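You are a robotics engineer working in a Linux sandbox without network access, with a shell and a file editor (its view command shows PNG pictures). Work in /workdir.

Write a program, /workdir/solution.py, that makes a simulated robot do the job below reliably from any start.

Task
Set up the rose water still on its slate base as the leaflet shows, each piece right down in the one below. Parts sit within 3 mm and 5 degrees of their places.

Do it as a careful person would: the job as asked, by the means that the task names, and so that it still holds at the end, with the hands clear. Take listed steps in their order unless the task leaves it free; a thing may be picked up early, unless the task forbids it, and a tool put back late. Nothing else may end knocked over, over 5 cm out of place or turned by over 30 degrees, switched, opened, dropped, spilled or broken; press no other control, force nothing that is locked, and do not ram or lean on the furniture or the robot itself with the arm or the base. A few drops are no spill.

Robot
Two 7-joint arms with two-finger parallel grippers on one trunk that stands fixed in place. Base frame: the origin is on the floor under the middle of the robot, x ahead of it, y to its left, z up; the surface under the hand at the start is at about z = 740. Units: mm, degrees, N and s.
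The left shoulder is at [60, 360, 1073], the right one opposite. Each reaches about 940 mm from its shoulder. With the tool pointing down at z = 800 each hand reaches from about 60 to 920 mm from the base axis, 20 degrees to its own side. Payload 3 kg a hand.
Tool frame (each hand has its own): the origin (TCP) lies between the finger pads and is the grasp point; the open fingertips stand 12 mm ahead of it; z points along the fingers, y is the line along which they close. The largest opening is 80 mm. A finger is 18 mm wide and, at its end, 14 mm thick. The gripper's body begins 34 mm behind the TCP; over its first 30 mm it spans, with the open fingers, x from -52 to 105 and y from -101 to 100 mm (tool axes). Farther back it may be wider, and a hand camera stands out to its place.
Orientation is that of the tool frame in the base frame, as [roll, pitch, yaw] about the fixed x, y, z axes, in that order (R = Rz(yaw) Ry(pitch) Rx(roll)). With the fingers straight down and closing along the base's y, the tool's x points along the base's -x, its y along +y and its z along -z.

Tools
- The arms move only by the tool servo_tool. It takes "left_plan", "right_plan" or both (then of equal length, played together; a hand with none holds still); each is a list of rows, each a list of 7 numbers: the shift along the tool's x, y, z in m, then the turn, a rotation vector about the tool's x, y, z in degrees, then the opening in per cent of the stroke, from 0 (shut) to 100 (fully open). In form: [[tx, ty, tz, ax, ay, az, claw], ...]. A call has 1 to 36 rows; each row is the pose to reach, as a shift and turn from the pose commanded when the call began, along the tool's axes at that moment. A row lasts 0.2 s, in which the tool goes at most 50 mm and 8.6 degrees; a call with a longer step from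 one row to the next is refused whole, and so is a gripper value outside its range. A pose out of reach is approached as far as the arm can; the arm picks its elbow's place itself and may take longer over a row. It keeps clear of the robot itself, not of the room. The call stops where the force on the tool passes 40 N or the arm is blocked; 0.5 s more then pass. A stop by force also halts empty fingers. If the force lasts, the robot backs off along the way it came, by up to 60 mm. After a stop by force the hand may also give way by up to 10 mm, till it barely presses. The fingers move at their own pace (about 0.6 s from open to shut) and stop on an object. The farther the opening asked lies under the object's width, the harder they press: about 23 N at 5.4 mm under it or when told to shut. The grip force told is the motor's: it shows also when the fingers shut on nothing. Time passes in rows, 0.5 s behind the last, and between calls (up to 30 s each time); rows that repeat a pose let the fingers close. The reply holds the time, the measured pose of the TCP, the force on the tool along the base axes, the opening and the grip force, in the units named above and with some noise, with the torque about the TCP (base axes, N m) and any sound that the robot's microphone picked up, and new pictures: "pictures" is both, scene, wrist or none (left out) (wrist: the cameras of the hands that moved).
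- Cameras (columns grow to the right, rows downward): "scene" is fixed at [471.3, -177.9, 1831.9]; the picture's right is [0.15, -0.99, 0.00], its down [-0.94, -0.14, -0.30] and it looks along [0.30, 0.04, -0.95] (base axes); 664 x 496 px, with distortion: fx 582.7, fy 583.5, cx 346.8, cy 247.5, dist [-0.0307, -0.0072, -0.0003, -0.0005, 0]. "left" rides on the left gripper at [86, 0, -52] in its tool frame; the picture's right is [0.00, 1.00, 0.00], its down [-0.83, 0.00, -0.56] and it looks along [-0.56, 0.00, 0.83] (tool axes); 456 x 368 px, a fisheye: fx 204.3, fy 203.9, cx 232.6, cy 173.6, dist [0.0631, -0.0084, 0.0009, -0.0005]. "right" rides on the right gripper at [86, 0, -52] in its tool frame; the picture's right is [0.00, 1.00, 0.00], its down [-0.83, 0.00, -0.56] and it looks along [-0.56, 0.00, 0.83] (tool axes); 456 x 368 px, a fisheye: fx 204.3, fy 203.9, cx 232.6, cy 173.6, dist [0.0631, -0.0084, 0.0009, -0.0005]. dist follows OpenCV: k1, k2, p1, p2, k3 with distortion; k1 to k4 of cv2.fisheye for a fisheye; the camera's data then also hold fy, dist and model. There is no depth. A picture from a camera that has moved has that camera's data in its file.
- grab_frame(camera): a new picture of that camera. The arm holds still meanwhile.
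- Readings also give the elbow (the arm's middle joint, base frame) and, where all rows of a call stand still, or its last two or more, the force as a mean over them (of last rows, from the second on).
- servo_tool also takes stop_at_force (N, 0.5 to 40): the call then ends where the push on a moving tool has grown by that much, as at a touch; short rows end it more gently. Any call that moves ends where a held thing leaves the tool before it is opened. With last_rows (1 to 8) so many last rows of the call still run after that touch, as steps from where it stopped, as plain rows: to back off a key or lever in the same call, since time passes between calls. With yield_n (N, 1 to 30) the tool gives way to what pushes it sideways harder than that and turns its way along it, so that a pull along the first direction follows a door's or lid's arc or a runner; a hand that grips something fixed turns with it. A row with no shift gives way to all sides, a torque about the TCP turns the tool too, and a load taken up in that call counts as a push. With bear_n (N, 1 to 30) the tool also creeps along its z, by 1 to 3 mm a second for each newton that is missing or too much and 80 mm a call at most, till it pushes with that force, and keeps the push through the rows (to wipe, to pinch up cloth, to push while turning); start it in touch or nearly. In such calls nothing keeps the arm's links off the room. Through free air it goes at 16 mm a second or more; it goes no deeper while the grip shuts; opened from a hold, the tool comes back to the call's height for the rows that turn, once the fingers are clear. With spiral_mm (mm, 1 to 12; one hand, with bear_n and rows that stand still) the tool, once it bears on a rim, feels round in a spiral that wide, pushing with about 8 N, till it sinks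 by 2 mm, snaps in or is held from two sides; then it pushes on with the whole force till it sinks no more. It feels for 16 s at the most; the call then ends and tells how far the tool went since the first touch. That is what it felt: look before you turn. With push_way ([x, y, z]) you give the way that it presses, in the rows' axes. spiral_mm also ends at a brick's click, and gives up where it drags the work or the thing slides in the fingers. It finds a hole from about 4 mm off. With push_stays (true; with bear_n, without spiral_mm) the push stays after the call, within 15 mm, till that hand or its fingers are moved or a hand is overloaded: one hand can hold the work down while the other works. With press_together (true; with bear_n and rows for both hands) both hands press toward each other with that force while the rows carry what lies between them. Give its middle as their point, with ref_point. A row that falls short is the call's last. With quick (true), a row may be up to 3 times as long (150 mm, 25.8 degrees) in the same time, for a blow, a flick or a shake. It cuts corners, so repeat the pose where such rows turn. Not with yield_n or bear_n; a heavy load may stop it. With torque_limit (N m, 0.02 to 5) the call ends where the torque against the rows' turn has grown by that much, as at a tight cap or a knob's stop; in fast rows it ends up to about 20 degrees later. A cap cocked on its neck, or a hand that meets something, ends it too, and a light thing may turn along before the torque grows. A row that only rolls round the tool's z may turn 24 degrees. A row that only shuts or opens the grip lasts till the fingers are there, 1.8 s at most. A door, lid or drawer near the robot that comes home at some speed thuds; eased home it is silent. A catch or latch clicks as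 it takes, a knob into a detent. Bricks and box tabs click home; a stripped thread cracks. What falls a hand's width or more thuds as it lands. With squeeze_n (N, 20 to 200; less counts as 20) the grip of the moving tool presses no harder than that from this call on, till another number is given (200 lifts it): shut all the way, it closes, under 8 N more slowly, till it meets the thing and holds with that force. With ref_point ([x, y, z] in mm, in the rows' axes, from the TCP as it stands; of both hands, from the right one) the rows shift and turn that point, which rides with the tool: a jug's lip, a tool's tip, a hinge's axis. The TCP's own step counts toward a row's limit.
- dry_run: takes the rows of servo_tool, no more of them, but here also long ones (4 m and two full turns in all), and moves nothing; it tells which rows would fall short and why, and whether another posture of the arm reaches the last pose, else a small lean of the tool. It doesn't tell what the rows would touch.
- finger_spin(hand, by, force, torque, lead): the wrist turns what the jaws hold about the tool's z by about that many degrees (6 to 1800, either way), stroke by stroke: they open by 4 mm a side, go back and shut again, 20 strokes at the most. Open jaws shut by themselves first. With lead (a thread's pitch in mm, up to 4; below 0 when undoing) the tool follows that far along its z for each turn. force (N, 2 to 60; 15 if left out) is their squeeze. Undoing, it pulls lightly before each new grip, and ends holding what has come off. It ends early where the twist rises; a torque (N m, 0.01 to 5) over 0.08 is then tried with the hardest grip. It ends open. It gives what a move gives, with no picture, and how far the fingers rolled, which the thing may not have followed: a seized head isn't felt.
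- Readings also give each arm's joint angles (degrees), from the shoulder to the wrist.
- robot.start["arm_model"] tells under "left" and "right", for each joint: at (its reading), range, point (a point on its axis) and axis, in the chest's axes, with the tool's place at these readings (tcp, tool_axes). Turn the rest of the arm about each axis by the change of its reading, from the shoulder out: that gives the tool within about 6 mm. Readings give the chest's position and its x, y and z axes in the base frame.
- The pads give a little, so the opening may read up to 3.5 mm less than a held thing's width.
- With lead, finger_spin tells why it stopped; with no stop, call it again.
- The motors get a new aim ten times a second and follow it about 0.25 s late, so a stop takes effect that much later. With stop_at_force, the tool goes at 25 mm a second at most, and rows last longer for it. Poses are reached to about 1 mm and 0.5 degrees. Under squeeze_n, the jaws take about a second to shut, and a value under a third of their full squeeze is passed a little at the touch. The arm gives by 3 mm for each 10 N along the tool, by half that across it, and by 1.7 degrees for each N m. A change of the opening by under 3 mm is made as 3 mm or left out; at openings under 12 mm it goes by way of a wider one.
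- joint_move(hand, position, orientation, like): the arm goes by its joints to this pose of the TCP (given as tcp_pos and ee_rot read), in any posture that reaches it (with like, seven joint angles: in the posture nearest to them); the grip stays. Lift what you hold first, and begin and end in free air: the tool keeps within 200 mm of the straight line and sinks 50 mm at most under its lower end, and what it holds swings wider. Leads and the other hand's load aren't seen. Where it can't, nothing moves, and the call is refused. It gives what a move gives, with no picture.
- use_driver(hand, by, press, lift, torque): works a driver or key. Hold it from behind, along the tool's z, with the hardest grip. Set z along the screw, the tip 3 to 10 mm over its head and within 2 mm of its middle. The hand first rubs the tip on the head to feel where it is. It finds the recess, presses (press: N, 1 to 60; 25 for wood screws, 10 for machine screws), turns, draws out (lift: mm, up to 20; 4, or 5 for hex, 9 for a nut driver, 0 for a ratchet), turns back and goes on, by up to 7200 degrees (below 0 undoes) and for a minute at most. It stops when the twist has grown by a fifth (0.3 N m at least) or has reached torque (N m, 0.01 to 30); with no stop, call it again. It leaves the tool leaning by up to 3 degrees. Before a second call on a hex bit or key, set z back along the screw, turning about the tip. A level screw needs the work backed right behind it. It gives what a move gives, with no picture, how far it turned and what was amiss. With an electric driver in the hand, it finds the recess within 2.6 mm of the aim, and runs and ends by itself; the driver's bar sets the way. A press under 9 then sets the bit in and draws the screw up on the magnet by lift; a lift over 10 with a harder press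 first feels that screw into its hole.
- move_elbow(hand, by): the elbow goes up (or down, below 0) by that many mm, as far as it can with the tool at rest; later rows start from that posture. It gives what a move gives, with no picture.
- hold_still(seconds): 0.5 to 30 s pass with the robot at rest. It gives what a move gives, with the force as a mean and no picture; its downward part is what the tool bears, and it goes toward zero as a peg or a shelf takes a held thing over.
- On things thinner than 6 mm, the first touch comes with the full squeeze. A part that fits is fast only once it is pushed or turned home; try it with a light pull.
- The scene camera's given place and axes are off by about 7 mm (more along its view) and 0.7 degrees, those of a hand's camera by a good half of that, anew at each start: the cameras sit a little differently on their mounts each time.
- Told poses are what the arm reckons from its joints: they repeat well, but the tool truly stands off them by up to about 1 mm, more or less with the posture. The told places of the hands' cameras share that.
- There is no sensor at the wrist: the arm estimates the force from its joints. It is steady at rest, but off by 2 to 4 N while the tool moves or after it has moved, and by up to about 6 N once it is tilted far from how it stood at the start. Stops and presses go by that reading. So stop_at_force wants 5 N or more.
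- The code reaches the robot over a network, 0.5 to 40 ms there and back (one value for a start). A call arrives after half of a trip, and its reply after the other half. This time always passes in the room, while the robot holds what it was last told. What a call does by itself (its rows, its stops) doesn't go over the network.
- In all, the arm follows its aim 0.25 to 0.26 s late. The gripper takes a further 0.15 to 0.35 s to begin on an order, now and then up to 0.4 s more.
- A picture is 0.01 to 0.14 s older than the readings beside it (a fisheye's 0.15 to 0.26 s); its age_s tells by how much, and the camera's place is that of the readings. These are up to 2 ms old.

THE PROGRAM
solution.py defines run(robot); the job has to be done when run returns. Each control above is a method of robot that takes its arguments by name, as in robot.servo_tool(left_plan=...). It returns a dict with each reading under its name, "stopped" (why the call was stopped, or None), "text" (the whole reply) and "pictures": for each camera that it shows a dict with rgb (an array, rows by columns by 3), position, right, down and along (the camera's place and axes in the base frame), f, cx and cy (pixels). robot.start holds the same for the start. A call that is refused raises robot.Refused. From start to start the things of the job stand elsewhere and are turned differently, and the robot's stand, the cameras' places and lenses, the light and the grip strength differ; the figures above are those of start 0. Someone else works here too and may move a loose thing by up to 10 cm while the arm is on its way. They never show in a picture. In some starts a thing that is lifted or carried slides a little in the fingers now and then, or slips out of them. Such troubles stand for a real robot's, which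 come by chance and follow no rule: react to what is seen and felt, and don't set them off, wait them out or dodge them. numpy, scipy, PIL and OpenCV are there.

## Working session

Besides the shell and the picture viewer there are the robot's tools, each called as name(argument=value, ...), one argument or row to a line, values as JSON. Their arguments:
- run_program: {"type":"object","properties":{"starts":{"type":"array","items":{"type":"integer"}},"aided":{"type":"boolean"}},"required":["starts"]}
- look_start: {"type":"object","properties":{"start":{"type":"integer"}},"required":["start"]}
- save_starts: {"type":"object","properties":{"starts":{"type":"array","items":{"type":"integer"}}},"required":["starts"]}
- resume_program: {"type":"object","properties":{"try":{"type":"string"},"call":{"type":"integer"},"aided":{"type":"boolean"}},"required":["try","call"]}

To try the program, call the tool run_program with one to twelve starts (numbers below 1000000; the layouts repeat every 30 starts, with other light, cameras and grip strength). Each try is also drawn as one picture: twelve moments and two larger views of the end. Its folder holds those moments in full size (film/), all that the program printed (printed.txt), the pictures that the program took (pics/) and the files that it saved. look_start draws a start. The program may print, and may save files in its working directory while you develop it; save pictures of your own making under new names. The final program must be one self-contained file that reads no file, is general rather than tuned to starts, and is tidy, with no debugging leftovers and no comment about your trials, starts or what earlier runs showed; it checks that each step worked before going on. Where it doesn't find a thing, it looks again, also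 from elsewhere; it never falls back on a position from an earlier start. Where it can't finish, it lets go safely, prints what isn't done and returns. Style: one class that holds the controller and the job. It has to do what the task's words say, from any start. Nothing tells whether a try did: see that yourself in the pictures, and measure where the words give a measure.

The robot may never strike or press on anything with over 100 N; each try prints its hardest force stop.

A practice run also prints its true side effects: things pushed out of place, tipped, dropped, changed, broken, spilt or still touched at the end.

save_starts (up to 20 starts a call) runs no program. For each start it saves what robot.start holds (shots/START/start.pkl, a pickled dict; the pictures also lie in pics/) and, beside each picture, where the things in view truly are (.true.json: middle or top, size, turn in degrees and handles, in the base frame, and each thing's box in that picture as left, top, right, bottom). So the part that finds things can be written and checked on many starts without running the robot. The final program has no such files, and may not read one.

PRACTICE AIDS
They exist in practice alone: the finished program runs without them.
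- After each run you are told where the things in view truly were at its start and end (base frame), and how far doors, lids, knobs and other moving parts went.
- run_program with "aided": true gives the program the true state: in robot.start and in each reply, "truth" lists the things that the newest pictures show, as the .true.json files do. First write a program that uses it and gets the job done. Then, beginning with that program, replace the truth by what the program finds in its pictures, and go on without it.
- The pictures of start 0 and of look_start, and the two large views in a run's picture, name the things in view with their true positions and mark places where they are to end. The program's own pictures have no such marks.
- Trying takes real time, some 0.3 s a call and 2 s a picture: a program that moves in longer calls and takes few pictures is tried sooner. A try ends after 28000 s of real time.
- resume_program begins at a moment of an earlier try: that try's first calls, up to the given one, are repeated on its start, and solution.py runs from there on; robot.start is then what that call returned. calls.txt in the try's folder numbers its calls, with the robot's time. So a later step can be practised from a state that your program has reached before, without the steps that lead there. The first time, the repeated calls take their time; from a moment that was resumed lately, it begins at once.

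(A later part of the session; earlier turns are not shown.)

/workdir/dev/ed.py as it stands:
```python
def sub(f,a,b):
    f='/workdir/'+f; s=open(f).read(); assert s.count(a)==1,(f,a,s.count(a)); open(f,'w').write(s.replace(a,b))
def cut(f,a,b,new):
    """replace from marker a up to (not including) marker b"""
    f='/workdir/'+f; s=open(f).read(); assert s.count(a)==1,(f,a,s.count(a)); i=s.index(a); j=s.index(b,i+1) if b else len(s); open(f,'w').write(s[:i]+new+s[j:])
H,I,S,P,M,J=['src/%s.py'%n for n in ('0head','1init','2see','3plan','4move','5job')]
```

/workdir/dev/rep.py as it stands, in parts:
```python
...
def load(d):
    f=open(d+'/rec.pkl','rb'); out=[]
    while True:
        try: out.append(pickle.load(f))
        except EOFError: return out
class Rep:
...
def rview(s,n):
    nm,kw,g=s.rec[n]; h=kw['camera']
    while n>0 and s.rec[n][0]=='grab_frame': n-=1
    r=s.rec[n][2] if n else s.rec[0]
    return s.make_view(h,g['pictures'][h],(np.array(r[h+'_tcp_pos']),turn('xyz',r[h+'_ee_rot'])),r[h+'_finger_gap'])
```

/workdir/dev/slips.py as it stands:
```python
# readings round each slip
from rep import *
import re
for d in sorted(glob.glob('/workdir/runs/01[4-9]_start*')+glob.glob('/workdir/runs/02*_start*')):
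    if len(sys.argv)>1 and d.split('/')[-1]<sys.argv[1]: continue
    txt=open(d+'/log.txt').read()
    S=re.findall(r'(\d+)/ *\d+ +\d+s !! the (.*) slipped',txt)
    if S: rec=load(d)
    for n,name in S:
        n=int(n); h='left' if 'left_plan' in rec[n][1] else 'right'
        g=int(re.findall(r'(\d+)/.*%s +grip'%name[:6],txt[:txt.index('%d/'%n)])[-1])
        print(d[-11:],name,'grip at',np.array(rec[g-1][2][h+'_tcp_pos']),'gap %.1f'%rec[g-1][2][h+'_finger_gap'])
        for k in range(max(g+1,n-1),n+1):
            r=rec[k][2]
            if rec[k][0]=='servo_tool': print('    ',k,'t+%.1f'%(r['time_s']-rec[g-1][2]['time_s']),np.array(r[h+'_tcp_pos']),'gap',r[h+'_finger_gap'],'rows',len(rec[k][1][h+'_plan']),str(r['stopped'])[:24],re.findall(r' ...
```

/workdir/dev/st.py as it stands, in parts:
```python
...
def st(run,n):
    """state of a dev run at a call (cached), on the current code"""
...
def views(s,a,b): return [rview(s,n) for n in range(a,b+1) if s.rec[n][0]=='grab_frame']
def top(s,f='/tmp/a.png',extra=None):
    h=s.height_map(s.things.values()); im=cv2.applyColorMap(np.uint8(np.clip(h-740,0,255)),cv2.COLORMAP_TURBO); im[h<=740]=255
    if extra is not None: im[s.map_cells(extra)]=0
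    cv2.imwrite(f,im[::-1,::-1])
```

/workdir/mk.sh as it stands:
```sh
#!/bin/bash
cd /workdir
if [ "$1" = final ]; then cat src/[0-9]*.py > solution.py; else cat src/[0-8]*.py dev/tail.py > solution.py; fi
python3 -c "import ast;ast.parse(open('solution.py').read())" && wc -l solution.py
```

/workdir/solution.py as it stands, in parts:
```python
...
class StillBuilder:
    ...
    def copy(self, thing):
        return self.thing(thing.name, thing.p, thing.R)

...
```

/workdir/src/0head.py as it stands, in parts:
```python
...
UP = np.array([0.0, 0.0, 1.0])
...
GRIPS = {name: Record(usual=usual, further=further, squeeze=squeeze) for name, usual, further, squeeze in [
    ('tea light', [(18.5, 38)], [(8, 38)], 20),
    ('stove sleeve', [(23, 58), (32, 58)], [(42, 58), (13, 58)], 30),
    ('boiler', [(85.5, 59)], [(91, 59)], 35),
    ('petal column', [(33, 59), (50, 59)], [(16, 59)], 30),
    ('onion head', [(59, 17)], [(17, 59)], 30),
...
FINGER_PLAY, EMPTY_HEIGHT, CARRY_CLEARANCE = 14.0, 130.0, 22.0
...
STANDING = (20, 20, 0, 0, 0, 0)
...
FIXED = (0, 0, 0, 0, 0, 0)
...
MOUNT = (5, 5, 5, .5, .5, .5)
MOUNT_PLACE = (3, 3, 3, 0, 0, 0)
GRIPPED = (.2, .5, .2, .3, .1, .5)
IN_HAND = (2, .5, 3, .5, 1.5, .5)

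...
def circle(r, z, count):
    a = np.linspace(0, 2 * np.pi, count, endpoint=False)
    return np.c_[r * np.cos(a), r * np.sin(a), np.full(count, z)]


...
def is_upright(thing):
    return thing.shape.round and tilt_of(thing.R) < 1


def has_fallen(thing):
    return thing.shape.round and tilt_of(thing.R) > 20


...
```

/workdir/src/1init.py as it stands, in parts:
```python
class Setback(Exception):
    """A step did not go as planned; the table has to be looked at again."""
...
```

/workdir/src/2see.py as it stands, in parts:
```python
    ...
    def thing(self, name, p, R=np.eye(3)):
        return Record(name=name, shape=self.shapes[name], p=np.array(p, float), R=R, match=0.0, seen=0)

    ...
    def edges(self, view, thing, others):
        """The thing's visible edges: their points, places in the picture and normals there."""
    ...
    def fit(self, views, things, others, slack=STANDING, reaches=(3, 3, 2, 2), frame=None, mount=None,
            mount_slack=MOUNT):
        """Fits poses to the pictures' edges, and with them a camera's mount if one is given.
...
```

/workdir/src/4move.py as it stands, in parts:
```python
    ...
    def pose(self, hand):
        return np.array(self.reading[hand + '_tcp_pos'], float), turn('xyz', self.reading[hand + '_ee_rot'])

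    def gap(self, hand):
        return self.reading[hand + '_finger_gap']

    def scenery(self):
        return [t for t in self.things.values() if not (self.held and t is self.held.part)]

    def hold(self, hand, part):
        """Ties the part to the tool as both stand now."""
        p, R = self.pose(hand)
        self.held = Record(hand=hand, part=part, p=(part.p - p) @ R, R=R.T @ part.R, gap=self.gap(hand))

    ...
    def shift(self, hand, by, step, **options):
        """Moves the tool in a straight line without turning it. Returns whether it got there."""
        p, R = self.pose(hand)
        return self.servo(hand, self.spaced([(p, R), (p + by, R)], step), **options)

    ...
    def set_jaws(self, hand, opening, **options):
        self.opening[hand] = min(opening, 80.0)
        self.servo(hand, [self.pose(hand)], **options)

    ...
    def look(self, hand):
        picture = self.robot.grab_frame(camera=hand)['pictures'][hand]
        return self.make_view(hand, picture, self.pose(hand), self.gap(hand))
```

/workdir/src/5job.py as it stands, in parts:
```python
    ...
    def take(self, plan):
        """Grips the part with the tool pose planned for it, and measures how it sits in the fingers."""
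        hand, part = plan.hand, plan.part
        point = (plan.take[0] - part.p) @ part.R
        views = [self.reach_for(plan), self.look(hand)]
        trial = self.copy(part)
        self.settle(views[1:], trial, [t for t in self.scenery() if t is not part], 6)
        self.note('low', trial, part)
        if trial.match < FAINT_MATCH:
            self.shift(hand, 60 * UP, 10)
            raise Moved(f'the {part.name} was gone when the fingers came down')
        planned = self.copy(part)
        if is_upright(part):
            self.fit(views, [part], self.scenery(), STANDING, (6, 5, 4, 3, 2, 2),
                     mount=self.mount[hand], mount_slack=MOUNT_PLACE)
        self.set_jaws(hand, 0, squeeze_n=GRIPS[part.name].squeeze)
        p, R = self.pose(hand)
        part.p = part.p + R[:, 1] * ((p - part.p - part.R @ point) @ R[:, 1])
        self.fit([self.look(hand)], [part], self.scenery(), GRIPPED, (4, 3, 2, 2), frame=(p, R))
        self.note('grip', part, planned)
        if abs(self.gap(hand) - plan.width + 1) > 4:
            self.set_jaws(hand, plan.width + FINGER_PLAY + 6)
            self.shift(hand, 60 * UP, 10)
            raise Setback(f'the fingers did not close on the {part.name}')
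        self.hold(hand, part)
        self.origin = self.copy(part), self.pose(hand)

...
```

```bash
cd /workdir; cat dev/off.py; cat > dev/f1.py <<'E'
from st import *
s=st('021_start26',137)
V=views(s,132,144); print(len(V))
ims=[]
def ov(s,v,ts,sc=2):
    im=cv2.resize(v.picture['rgb'][...,::-1],None,fx=sc,fy=sc,interpolation=cv2.INTER_CUBIC)
    for t,c in ts:
        _,uv,_=s.edges(v,t,[])
        for u in uv: cv2.circle(im,tuple(np.int32((u+.5)*sc)),1,c,-1)
    return im
b=s.things['bottle']; print(b.p)
v=rview(s,137); im1=ov(s,v,[(b,(0,0,255))])
v2=rview(s,144); p0,R0=v.tool; p,R=v2.tool
b2=s.thing('bottle',p+R@R0.T@(b.p-p0),R@R0.T@b.R)
im2=ov(s,v2,[(b2,(0,0,255))])
cv2.imwrite('/tmp/a.png',np.hstack([im1,im2]))
E
cd dev; python3 f1.py
```

```text
import sys,pickle,json,time,glob
import numpy as np, cv2
from scipy.spatial.transform import Rotation as Rot
np.set_printoptions(precision=2,suppress=True,linewidth=170)
src=''.join(open(f).read() for f in sorted(glob.glob('/workdir/src/[0-8]*.py')))
exec(src)
L=json.load(open('/workdir/layouts.json'))
TN={'tea light':'tea light','stove sleeve':'stove sleeve','boiler':'copper boiler','petal column':'petal column','onion head':'onion head','bottle':'rose water bottle','coil cooler':'coil cooler','pipe':'swan neck pipe','slate':'slate base','cooler block':'cooler block','leaflet':'leaflet','glass dome':'glass dome','rose':'rose head','pipe rest':'pipe rest'}
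def new():
    return StillBuilder(Record(start=pickle.load(open('/workdir/shots/0/start.pkl','rb'))))
def lv(s,f,h=None):
    d=pickle.load(open(f,'rb')); r=d['read']; h=h or ('right' if 'right' in f.split('/')[-1] else 'left')
    v=s.make_view(h,d['pic'],(np.array(r[h+'_tcp_pos']),Rot.from_euler('xyz',r[h+'_ee_rot'],degrees=True).as_matrix()),r[h+'_finger_gap']); v.truth=d['truth']; return v
def draw(s,v,things,sc=2,others=None,crop=None):
    im=cv2.resize((255*(v.picture['rgb'][:,:,::-1]/255.)**0.7).astype(np.uint8),None,fx=sc,fy=sc,interpolation=cv2.INTER_CUBIC)
    for t in things:
        for u in s.edges(v,t,things if others is None else others)[1]: cv2.circle(im,tuple(np.int32(np.round((u+.5)*sc-.5))),1 if sc>2.5 else 0,(0,255,0),-1)
    if crop is not None:
        u=np.int32(s.project(v,crop[0])*sc);k=int(crop[1]*sc)
        im=cv2.copyMakeBorder(im,k,k,k,k,0)[u[1]:u[1]+2*k,u[0]:u[0]+2*k]
    return cv2.rotate(im,cv2.ROTATE_180)
def tile(ims,cols):
    h=max(i.shape[0] for i in ims);w=max(i.shape[1] for i in ims)
    M=np.zeros((h*((len(ims)+cols-1)//cols),w*cols,3),np.uint8)
    for k,i in enumerate(ims): M[k//cols*h:k//cols*h+i.shape[0],k%cols*w:k%cols*w+i.shape[1]]=i
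    return M

def world(s,k):
    T=L[str(k)];W={}
    for n,tn in TN.items():
        t=T.get(tn)
        if t is None: continue
        R=turn('z',t['yaw']);p=np.array([*t['centre'][:2],t['foot_top_z'][0]],float)
        if n=='leaflet': p-=96*R[:,1]
        if n=='rose': p[2]=740
        W[n]=s.thing(n,p,np.eye(3) if s.shapes[n].round else R)
    for n,o in RINGS.items(): W[n]=s.thing(n,W['slate'].p+W['slate'].R@o)
    W['pipe rest']=s.thing('pipe rest',W['pipe'].p-[0,0,12],W['pipe'].R)
    sh=T['plate block']['centre'][1]-400 if 'plate block' in T else T['name plate']['centre'][1]-400 if 'name plate' in T else 200
    W.setdefault('glass dome',s.thing('glass dome',[800,455+sh,740]));W.setdefault('rose',s.thing('rose',[650,505+sh,740]))
    s.table_end=max(-680,-775+sh)
    return W
def lean(R): return np.degrees(np.arccos(min(1,-R[2,2])))*(1 if R[2,0]<0 else -1)
6
[640.57  -9.15 740.  ]
```

View /tmp/a.png

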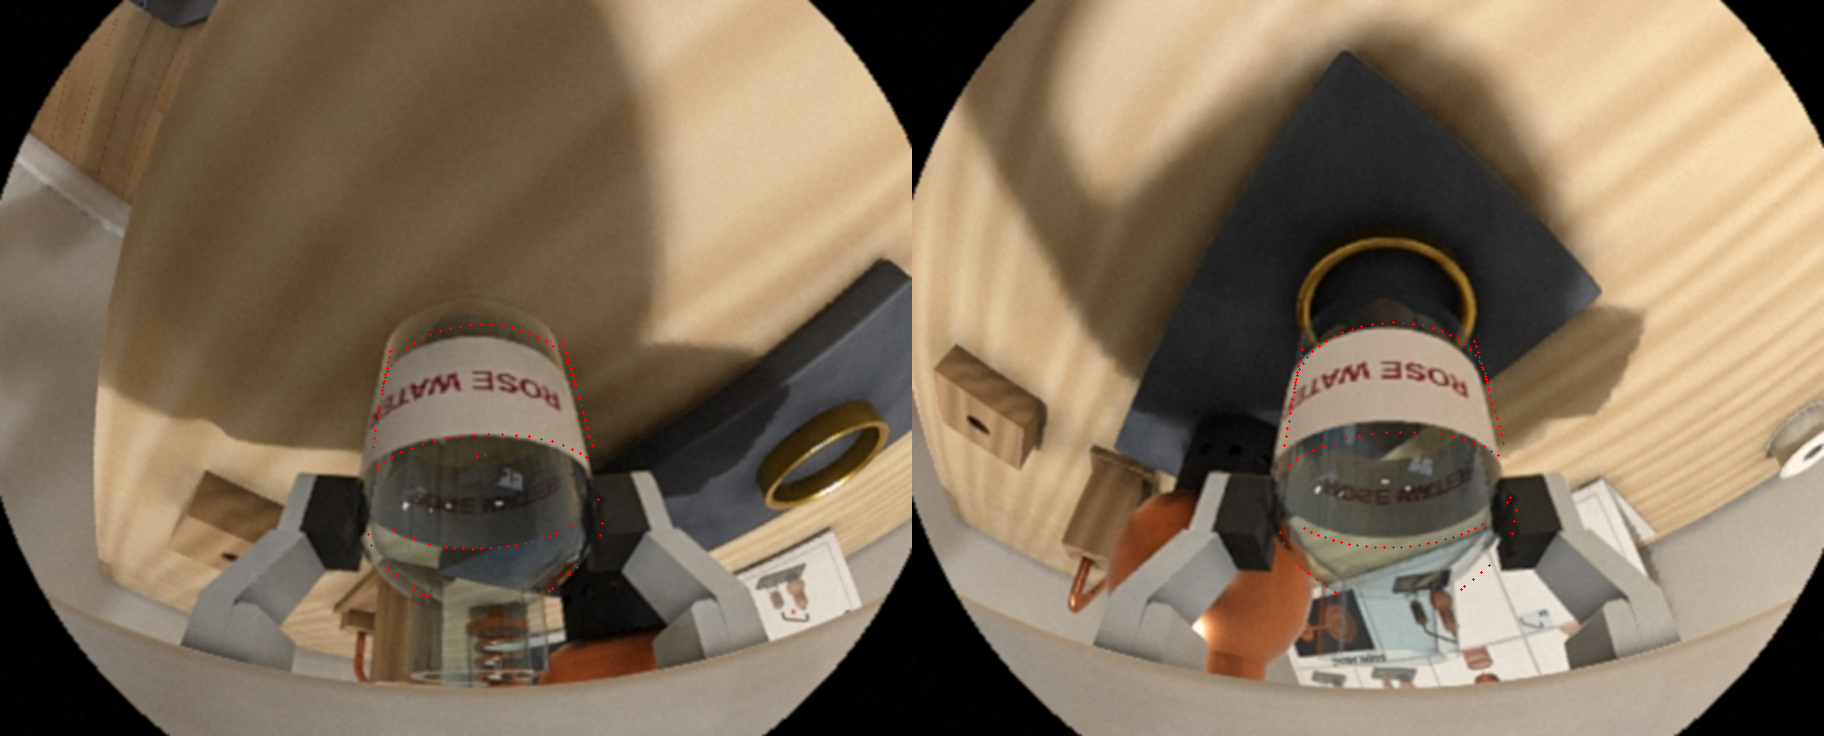

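```bash
cd /workdir; grep -h "slipped" runs/01[4-9]*/log.txt runs/02*/log.txt | sed 's/.*!! //' | sort | uniq -c; ls -d runs/01[4-9]* runs/02* | wc -l; grep -l slipped runs/01[4-9]*/log.txt runs/02*/log.txt | wc -l; cd dev; python3 slips.py | cut -c1-170 | head -70
```

```text
      1 the boiler slipped out of the fingers
      2 the bottle slipped out of the fingers
      2 the coil cooler slipped out of the fingers
      4 the onion head slipped out of the fingers
      1 the petal column slipped out of the fingers
      2 the stove sleeve slipped out of the fingers
      1 the tea light slipped out of the fingers
33
10
/014_start1 boiler grip at [664.7 370.4 825.6] gap 58.8
     78 t+1.7 [665.  371.1 841.7] gap 58.8 rows 6 None []
     79 t+3.7 [705.5 286.5 899.6] gap 17.2 rows 18 stopped in row 8 (left h []
/014_start2 onion head grip at [906.9 306.4 801.4] gap 16.2
     106 t+1.7 [907.5 306.8 816.8] gap 16.2 rows 6 None []
     107 t+2.9 [907.7 306.8 847. ] gap 0.0 rows 16 stopped in row 3 (left h []
015_start11 bottle grip at [623.3  14.  795.9] gap 53.3
     220 t+1.8 [622.9  13.3 811.6] gap 53.3 rows 6 None []
     221 t+4.6 [761.3  75.8 853.6] gap 27.4 rows 11 stopped in row 11 (left  []
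/015_start8 coil cooler grip at [ 638.3 -162.1  837.3] gap 53.5
     230 t+1.8 [ 638.2 -162.5  852.5] gap 53.5 rows 6 None []
     231 t+3.8 [688.9 -89.9 907.5] gap 0.0 rows 11 stopped in row 7 (right  []
018_start15 petal column grip at [709.2 193.5 774.8] gap 57.2
     129 t+1.7 [709.3 193.2 790.9] gap 57.2 rows 6 None []
     130 t+3.0 [721.2 169.8 813.5] gap 46.1 rows 18 stopped in row 5 (left h []
018_start15 coil cooler grip at [ 650.7 -283.3  816.9] gap 52.7
     218 t+1.8 [ 650.2 -283.2  833.1] gap 52.7 rows 6 None []
     219 t+4.7 [ 686.9 -115.5  920.9] gap 39.1 rows 28 stopped in row 13 (right []
018_start16 onion head grip at [875.5 144.  801.2] gap 16.4
     120 t+1.9 [875.7 143.8 817.9] gap 16.4 rows 6 None []
     121 t+4.0 [866.1 129.7 925.3] gap 0.0 rows 16 stopped in row 8 (left h ['heard: thud']
018_start17 stove sleeve grip at [631.4  71.  763.4] gap 58.4
     65 t+5.6 [778.8 -36.7 817.7] gap 4.8 rows 8 stopped in row 5 (right  []
018_start18 onion head grip at [697.6 260.4 800.5] gap 16.8
     149 t+1.7 [697.5 260.6 816.1] gap 16.8 rows 6 None []
     150 t+4.5 [745.2 146.1 895.2] gap 0.0 rows 21 stopped in row 11 (left  []Traceback (most recent call last):
  File "/workdir/dev/slips.py", line 6, in <module>
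    txt=open(d+'/log.txt').read()
        ~~~~^^^^^^^^^^^^^^
FileNotFoundError: [Errno 2] No such file or directory: '/workdir/runs/019_start0/log.txt'
```

```bash
cd /workdir; python3 - <<'E'
import glob,re,numpy as np
for f in sorted(glob.glob('runs/01[4-8]*/log.txt')+glob.glob('runs/02*/log.txt')):
    L=open(f).read().splitlines()
    for i,l in enumerate(L):
        m=re.match(r' *\d+/ *\d+ +\d+s (.{6}) (\w+) +d\[(.*?)\] r\[(.*?)\] m(\S+)',l)
        if m and m[2]=='load':
            D=np.array(m[3].split(),float); R=np.array(m[4].split(),float)
            if np.linalg.norm(D)>2.3 or np.linalg.norm(R)>2:
                nx=[x for x in L[i+1:i+5] if ' press ' in x]
                print(f[5:16],l[:3],l[13:70],'|',nx[0][26:46] if nx else '')
E
```

```text
014_start4/ 177 tea li load   d[-1.7 1.7 -0.4] r[5.0 4.6 -0.0] m0.45 n61 | 
014_start4/ 441  pipe   load   d[0.7 2.3 -0.0] r[0.2 -0.2 0.2] m0.80 n328 |   d[-0.5 0.5 0.3] r[
014_start5/ 182 pipe   load   d[-2.7 0.8 1.0] r[0.1 0.2 0.1] m0.74 n292 |  d[0.2 -0.5 0.7] r[0
015_start11 190 petal  load   d[1.6 -0.9 -1.9] r[-0.1 -0.1 0.0] m0.67 n25 |  d[0.5 -0.3 0.3] r[-
015_start11 248 bottle load   d[0.6 -0.5 -3.5] r[-0.2 -0.2 0.0] m0.44 n14 | 
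015_start11 302  pipe   load   d[-5.2 -1.3 0.8] r[-0.1 0.4 0.3] m0.72 n33 |   d[-0.2 0.0 0.9] r[
015_start13 257 onion  load   d[1.4 -0.5 -3.1] r[-0.1 -0.5 0.0] m0.47 n13 |  d[0.3 -0.2 -3.7] r[
015_start13 296 coil c load   d[0.3 0.0 -2.9] r[0.0 -0.0 0.0] m0.51 n83 | 
016_start8/  12 coil c load   d[-0.1 0.7 -2.6] r[0.5 0.1 0.0] m0.72 n194 |  d[-0.3 0.7 0.8] r[0
018_start15  75 tea li load   d[-9.4 4.2 -5.9] r[9.9 22.3 -0.1] m0.53 n59 |  d[0.2 0.2 -2.8] r[0
018_start16 107 petal  load   d[3.7 2.0 -1.9] r[2.4 -5.4 -0.0] m0.62 n208 |  d[1.3 -0.0 1.3] r[-
020_start20  44 tea li load   d[-1.7 -2.0 -15.0] r[-5.3 4.7 0.0] m0.42 n7 |  d[-0.3 -0.3 -6.1] r
020_start20  48 tea li load   d[-3.2 -3.5 -3.5] r[-5.2 4.7 -0.0] m0.16 n7 | 
020_start20  87 tea li load   d[-2.6 -2.8 -22.6] r[-5.4 4.9 0.0] m0.40 n8 |  d[-0.3 0.2 -5.9] r[
020_start20  91 tea li load   d[-3.1 -3.4 1.6] r[-5.1 4.6 -0.0] m0.16 n82 | 
020_start20 129 tea li load   d[-2.0 -2.1 -22.0] r[-5.2 4.7 0.0] m0.44 n8 |  d[-0.2 0.5 -6.3] r[
020_start20 133 tea li load   d[0.0 0.0 -3.0] r[-0.0 0.0 0.0] m0.13 n82 | 
020_start20 299  stove  load   d[-0.1 -0.6 -2.6] r[0.3 -0.2 0.0] m0.61 n1 |   d[0.5 -0.0 -1.1] r
020_start20 412  onion  load   d[-7.0 1.6 1.0] r[1.5 6.8 0.0] m0.39 n145 |   d[-0.3 -1.0 1.1] r
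020_start21 232 pipe   load   d[-1.1 -4.1 -20.1] r[-6.3 0.7 -1.8] m0.50 n | 
020_start21 235 pipe   load   d[1.1 -1.2 -3.1] r[6.5 -0.8 2.0] m0.46 n377 |  d[0.3 0.4 -6.2] r[-
020_start21 239 pipe   load   d[-0.2 -4.4 -2.5] r[0.6 0.0 0.1] m0.47 n382 | 
020_start21 242 pipe   load   d[-0.9 10.8 0.8] r[-0.7 0.2 -0.3] m0.44 n34 |  d[-0.1 0.0 -6.3] r[
020_start21 246 pipe   load   d[-3.2 -11.0 0.6] r[-14.3 1.7 -4.1] m0.46 n | 
020_start21 249 pipe   load   d[-2.6 -17.4 2.7] r[-6.3 0.7 -1.8] m0.41 n3 |  d[0.5 -0.2 -6.0] r[
020_start21 253 pipe   load   d[0.4 -6.3 -3.1] r[0.3 -0.1 0.1] m0.37 n360 | 
020_start21 256 pipe   load   d[-0.1 -12.6 -5.8] r[0.0 0.0 0.0] m0.37 n35 |  d[0.1 -0.2 -6.4] r[
020_start21 260 pipe   load   d[-0.2 -3.6 -2.4] r[0.4 0.0 0.0] m0.38 n357 | 
020_start21 263  pipe   load   d[0.0 -4.4 -0.3] r[0.0 0.0 -0.1] m0.37 n35 |   d[0.4 0.4 -5.7] r[
020_start21 267  pipe   load   d[0.4 -5.9 -3.4] r[0.2 -0.0 0.0] m0.37 n36 | 
020_start21 270  pipe   load   d[0.5 -6.0 -22.0] r[-0.1 -0.1 0.1] m0.39 n |   d[-0.0 -0.0 -6.1] 
020_start21 274  pipe   load   d[1.3 -0.5 -2.3] r[6.2 -0.7 1.8] m0.41 n37 | 
020_start21 277  pipe   load   d[2.2 7.7 -7.8] r[6.4 -0.7 1.8] m0.41 n395 |   d[-0.4 -0.0 -6.3] 
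020_start21 281  pipe   load   d[-0.0 -7.4 -2.3] r[0.5 -0.0 0.1] m0.41 n3 | 
020_start21 284  pipe   load   d[0.6 -7.1 -5.7] r[-0.3 -0.1 0.0] m0.41 n3 |   d[-0.1 0.7 -5.9] r
020_start21 288  pipe   load   d[0.4 -3.2 -1.1] r[0.4 -0.0 0.0] m0.37 n36 | 
020_start21 291  pipe   load   d[0.2 -2.6 -0.1] r[-0.3 -0.0 -0.1] m0.37 n |   d[0.4 0.3 -5.7] r[
020_start21 295  pipe   load   d[0.7 -4.4 -2.5] r[0.4 -0.2 0.1] m0.38 n36 | 
020_start21 298  pipe   load   d[0.1 -4.7 0.0] r[0.3 0.0 0.1] m0.37 n364 |   d[-0.3 0.2 -6.1] r
020_start21 302  pipe   load   d[0.7 -6.5 -3.2] r[0.4 -0.1 0.2] m0.39 n36 | 
020_start21 305  pipe   load   d[0.9 -8.0 -5.7] r[-0.6 -0.2 -0.0] m0.40 n |   d[0.9 0.0 -5.6] r[
020_start21 309  pipe   load   d[0.3 -7.3 -3.4] r[0.4 0.0 0.1] m0.37 n347 | 
020_start22 211 onion  load   d[-0.2 -0.9 -4.9] r[-0.3 0.4 -0.0] m0.64 n1 |  d[-0.3 0.4 0.4] r[0
020_start23 404  petal  load   d[-7.1 5.2 -20.7] r[8.7 11.9 0.0] m0.39 n2 |   d[0.8 -0.0 -6.1] r
021_start22 186 pipe   load   d[-2.6 -1.5 1.2] r[0.1 -0.5 0.2] m0.76 n331 |  d[0.7 0.8 0.5] r[-0
021_start23 181 pipe   load   d[-0.4 -2.4 1.8] r[0.0 0.1 -0.1] m0.74 n330 |  d[-0.5 -0.2 1.0] r[
021_start24  49 tea li load   d[-0.2 0.1 -4.4] r[0.0 0.0 -0.0] m0.90 n51 |  d[0.3 -0.3 3.4] r[0
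021_start26 108 petal  load   d[5.8 -2.9 0.5] r[-3.1 -7.0 0.0] m0.34 n144 |  d[0.3 0.3 -0.2] r[-
021_start26 126 onion  load   d[1.0 -1.5 -2.4] r[-0.6 -0.3 -0.0] m0.55 n1 |  d[0.5 -0.4 0.2] r[-
021_start26 144 bottle load   d[4.0 -4.7 -0.1] r[-5.0 -4.4 0.0] m0.42 n12 |  d[0.5 -0.3 13.3] r[
021_start26 152 bottle load   d[-2.8 3.0 -3.9] r[4.7 4.3 -0.0] m0.47 n138 |  d[1.0 -1.0 9.9] r[-
```

```bash
cd /workdir; mkdir -p /tmp/ev; cat > dev/ev.py <<'E'
from rep import *
import os
def events(run):
    f='/tmp/ev/%s.pkl'%run; d='/workdir/runs/'+run
    if not os.path.exists(f):
        code=open(d+'/solution.py').read(); ns={}; cwd=os.getcwd(); os.chdir('/tmp'); exec(code,ns)
        r=Rep(d); r.pics=0; r.log=open('/dev/null','w'); E=[]
        class B(ns['_Dbg']):
            def note(s,tag,a=None,b=None):
                if a is None or tag=='plan': return
                E.append(dict(tag=tag,n=r.n,name=a.name,p=a.p.copy(),R=a.R.copy(),match=a.match,mount={h:m.copy() for h,m in s.mount.items()},things={k:(t.name,t.p.copy(),t.R.copy()) for k,t in s.things.items()},hand=s.held.hand if s.held else None))
        b=B(r); ns['print']=lambda *a,**k:None
        try: b.run()
        except Stop: pass
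        os.chdir(cwd); pickle.dump(E,open(f,'wb'))
    return pickle.load(open(f,'rb'))
def at(s,e):
    s.mount={h:m.copy() for h,m in e['mount'].items()}; s.things={k:s.thing(*t) for k,t in e['things'].items()}
if __name__=='__main__':
    for run in sys.argv[1:]: print(run,len(events(run)),flush=True)
E
cd dev; export OMP_NUM_THREADS=1; (python3 ev.py 021_start2{0,1,2,3} 018_start{0,14,15} > /tmp/e1.txt 2>&1 &) ; python3 ev.py 021_start2{4,6} 018_start{16,17,18,19,4}; cat /tmp/e1.txt
```

```text
021_start24 79
021_start26 97
018_start16 124
018_start17 136
018_start18 137
018_start19 84
018_start4 89
021_start20 83
021_start21 126
021_start22 74
021_start23 70
018_start0 82
018_start14 70
018_start15 151
```

```bash
cd /workdir/dev; cat > f2.py <<'E'
from ev import *
s=new()
for f in sorted(glob.glob('/tmp/ev/*.pkl')):
    run=f[8:-4]; E=events(run); s.rec=load('/workdir/runs/'+run); out={'left':[],'right':[]}
    for e in E:
        if e['tag']!='grip' or e['name'] in('pipe','large ring'): continue
        at(s,e); v=rview(s,e['n']); part=s.thing(e['name'],e['p'],e['R'])
        if has_fallen(part): continue
        p,R=v.tool; part.p+=R[:,1]*((p-part.p)@R[:,1]); part.R=np.eye(3)
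        m0=v.mount.copy(); oth=[t for k,t in s.things.items() if k!=e['name']]
        s.fit([v],[part],oth,FIXED,(2,)); a=part.match
        s.fit([v],[part],oth,FIXED,(6,5,4,3,2,2),mount=v.mount,mount_slack=(3,3,3,0,0,0))
        out[v.hand].append('%s %4.1f %4.1f %4.1f (%.2f>%.2f)'%(e['name'][:3],*(v.mount-m0)[:3],a,part.match))
    for h in out: print(run[4:],h[0],' | '.join(out[h][:5]))
E
python3 f2.py
```

```text
start0 l tea -1.4 -0.5 -0.9 (0.52>0.72) | sto  0.7 -0.2  0.7 (0.41>0.65) | oni -0.8 -0.2 -0.3 (0.40>0.66)
start0 r tea  0.1  0.1  0.1 (0.86>0.88) | sto -0.1  0.0  1.7 (0.59>0.68) | boi -0.6  0.3  0.7 (0.67>0.79) | pet -1.4  0.3  1.1 (0.49>0.63) | bot -1.0  0.2  0.7 (0.50>0.81)
start14 l tea  0.0 -0.1 -0.6 (0.74>0.79) | sto -0.5 -0.2 -0.9 (0.54>0.69) | boi  0.1  0.1  0.3 (0.54>0.56) | pet -0.4  0.2  0.7 (0.56>0.62) | oni -0.4  0.2  0.6 (0.59>0.67)
start14 r bot -0.1  0.0  0.0 (0.61>0.62) | coi -0.3 -0.3 -0.8 (0.47>0.53)
start15 l tea -0.2  0.2  0.3 (0.70>0.75) | boi  0.2  0.3  0.7 (0.51>0.57) | pet -0.3  0.1  0.1 (0.59>0.60) | pet -0.3 -0.2 -0.8 (0.56>0.61) | oni -0.6  0.2  0.6 (0.50>0.66)
start15 r sto  0.1 -0.2  0.1 (0.59>0.60) | coi -0.3 -0.4 -0.7 (0.56>0.67)
start16 l tea -1.5 -0.5 -0.7 (0.40>0.84) | boi -1.6 -0.3 -0.5 (0.35>0.59) | oni -1.2 -0.2 -0.1 (0.35>0.63)
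start16 r sto -0.6 -0.2 -0.3 (0.43>0.60) | pet -0.6 -0.5  0.3 (0.38>0.58)
start17 l 
start17 r tea -0.6 -0.4 -0.1 (0.51>0.63) | sto -0.9  0.0  0.9 (0.45>0.79)
start18 l sto -0.2 -0.1 -0.5 (0.70>0.75) | boi  0.2  0.1  0.3 (0.52>0.55) | pet  0.0 -0.1  0.1 (0.55>0.59) | oni -0.0  0.0  0.2 (0.65>0.64)
start18 r tea -0.2 -1.7 -1.1 (0.23>0.73)
start19 l tea -0.7 -0.1 -0.5 (0.59>0.85) | sto -0.5  0.0  0.0 (0.78>0.83) | boi -1.4 -0.1  0.8 (0.45>0.59) | pet -1.1 -0.3 -0.1 (0.58>0.66) | oni -0.8  0.1 -0.1 (0.53>0.74)
start19 r 
start4 l pet -0.9 -0.1 -0.1 (0.44>0.59) | tea  0.3 -1.5 -1.0 (0.29>0.65) | sto  0.3 -0.2 -0.4 (0.64>0.69) | boi  0.0 -0.3 -0.3 (0.53>0.54) | pet  0.7  0.0 -0.0 (0.57>0.65)
start4 r bot -0.3  0.1  0.1 (0.62>0.68)
start20 l boi  0.6 -0.1 -0.3 (0.54>0.60) | pet  0.7  0.3  0.4 (0.62>0.65) | oni -0.7  0.1  0.3 (0.59>0.70) | bot -0.2  0.2  0.3 (0.72>0.75) | bot -0.5  0.0  0.1 (0.65>0.76)
start20 r tea -1.2 -0.3 -0.2 (0.49>0.70) | sto -1.4  0.2  0.5 (0.28>0.62) | coi -0.1 -0.2 -0.4 (0.62>0.63)
start21 l tea  0.5 -0.5 -0.9 (0.51>0.68) | tea  0.3 -0.7 -1.1 (0.48>0.68) | sto  0.4 -0.6 -0.7 (0.42>0.65) | boi -0.4 -0.4 -0.4 (0.54>0.58) | sto  0.3 -0.3 -0.3 (0.55>0.66)
start21 r bot -0.9  0.1  0.1 (0.36>0.61) | coi -1.3 -0.0 -0.4 (0.42>0.54)
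start22 l tea  0.8  0.1  0.1 (0.58>0.76) | sto  0.7  0.1  0.6 (0.52>0.70) | boi  1.7 -0.0  0.1 (0.43>0.58) | pet  1.9  0.2  0.1 (0.46>0.65) | oni  1.4  0.4  0.9 (0.41>0.73)
start22 r bot  0.1  0.3  0.9 (0.55>0.58) | coi -0.3 -0.5 -0.9 (0.57>0.66)
start23 l sto -0.1 -0.1 -0.1 (0.66>0.68) | pet  0.0 -0.2 -0.1 (0.50>0.51) | oni -0.1 -0.0 -0.2 (0.58>0.59)
start23 r tea -0.6 -0.9 -0.9 (0.55>0.71) | boi -1.1  0.0  0.6 (0.38>0.57) | bot -0.9  0.2  0.4 (0.44>0.69) | coi -0.4 -0.5 -1.2 (0.54>0.66)
start24 l tea -1.4 -1.0  0.2 (0.34>0.80) | sto -0.2  0.0  0.2 (0.93>0.94) | boi -0.8 -0.2  0.4 (0.47>0.59) | pet -0.6 -0.2 -0.5 (0.53>0.58) | oni -1.0 -0.2 -0.2 (0.43>0.73)
start24 r bot -0.4 -0.6 -1.0 (0.41>0.53) | coi -1.2 -1.3 -1.1 (0.29>0.52)
start26 l boi  1.6  0.0  0.6 (0.47>0.61) | pet  2.5 -0.9  0.0 (0.23>0.51) | oni  1.7 -0.1 -0.1 (0.32>0.71) | bot  2.2  0.0 -0.0 (0.35>0.68)
start26 r tea -0.5 -0.5 -1.1 (0.66>0.85) | sto -0.1 -0.2  0.1 (0.67>0.69) | coi -0.2 -0.3 -0.9 (0.59>0.68)
```

```bash
cd /workdir/dev; python3 - <<'E'
from ed import *
cut(J,"        planned = self.copy(part)\n        if is_upright(part):","        self.hold(hand, part)\n        self.origin","""        planned = self.copy(part)
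        mount = self.mount[hand] if is_upright(part) else None
        if is_upright(part):
            self.fit(views, [part], self.scenery(), STANDING, (6, 5, 4, 3, 2, 2), mount=mount, mount_slack=MOUNT_PLACE)
        self.set_jaws(hand, 0, squeeze_n=GRIPS[part.name].squeeze)
        if abs(self.gap(hand) - plan.width + 1) > 4:
            self.set_jaws(hand, plan.width + FINGER_PLAY + 6)
            self.shift(hand, 60 * UP, 10)
            raise Setback(f'the fingers did not close on the {part.name}')
        p, R = self.pose(hand)
        part.p = part.p + R[:, 1] * ((p - part.p - part.R @ point) @ R[:, 1])
        self.fit([self.look(hand)], [part], self.scenery(), GRIPPED, (6, 5, 4, 3, 2, 2), frame=(p, R),
                 mount=mount, mount_slack=MOUNT_SIDE)
        self.note('grip', part, planned)
""")
sub(J,'''        """Grips the part with the tool pose planned for it, and measures how it sits in the fingers."""
''','''        """Grips the part with the tool pose planned for it, and measures how it sits in the fingers.

        The fingers centre a standing part, so its picture also tells how far the camera sits to one side.
        """
''')
sub(H,"MOUNT_PLACE = (3, 3, 3, 0, 0, 0)\n","MOUNT_PLACE = (3, 3, 3, 0, 0, 0)\nMOUNT_SIDE = (3, 0, 0, 0, 0, 0)\n")
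E
cd ..; ./mk.sh
```

```text
1744 solution.py
```

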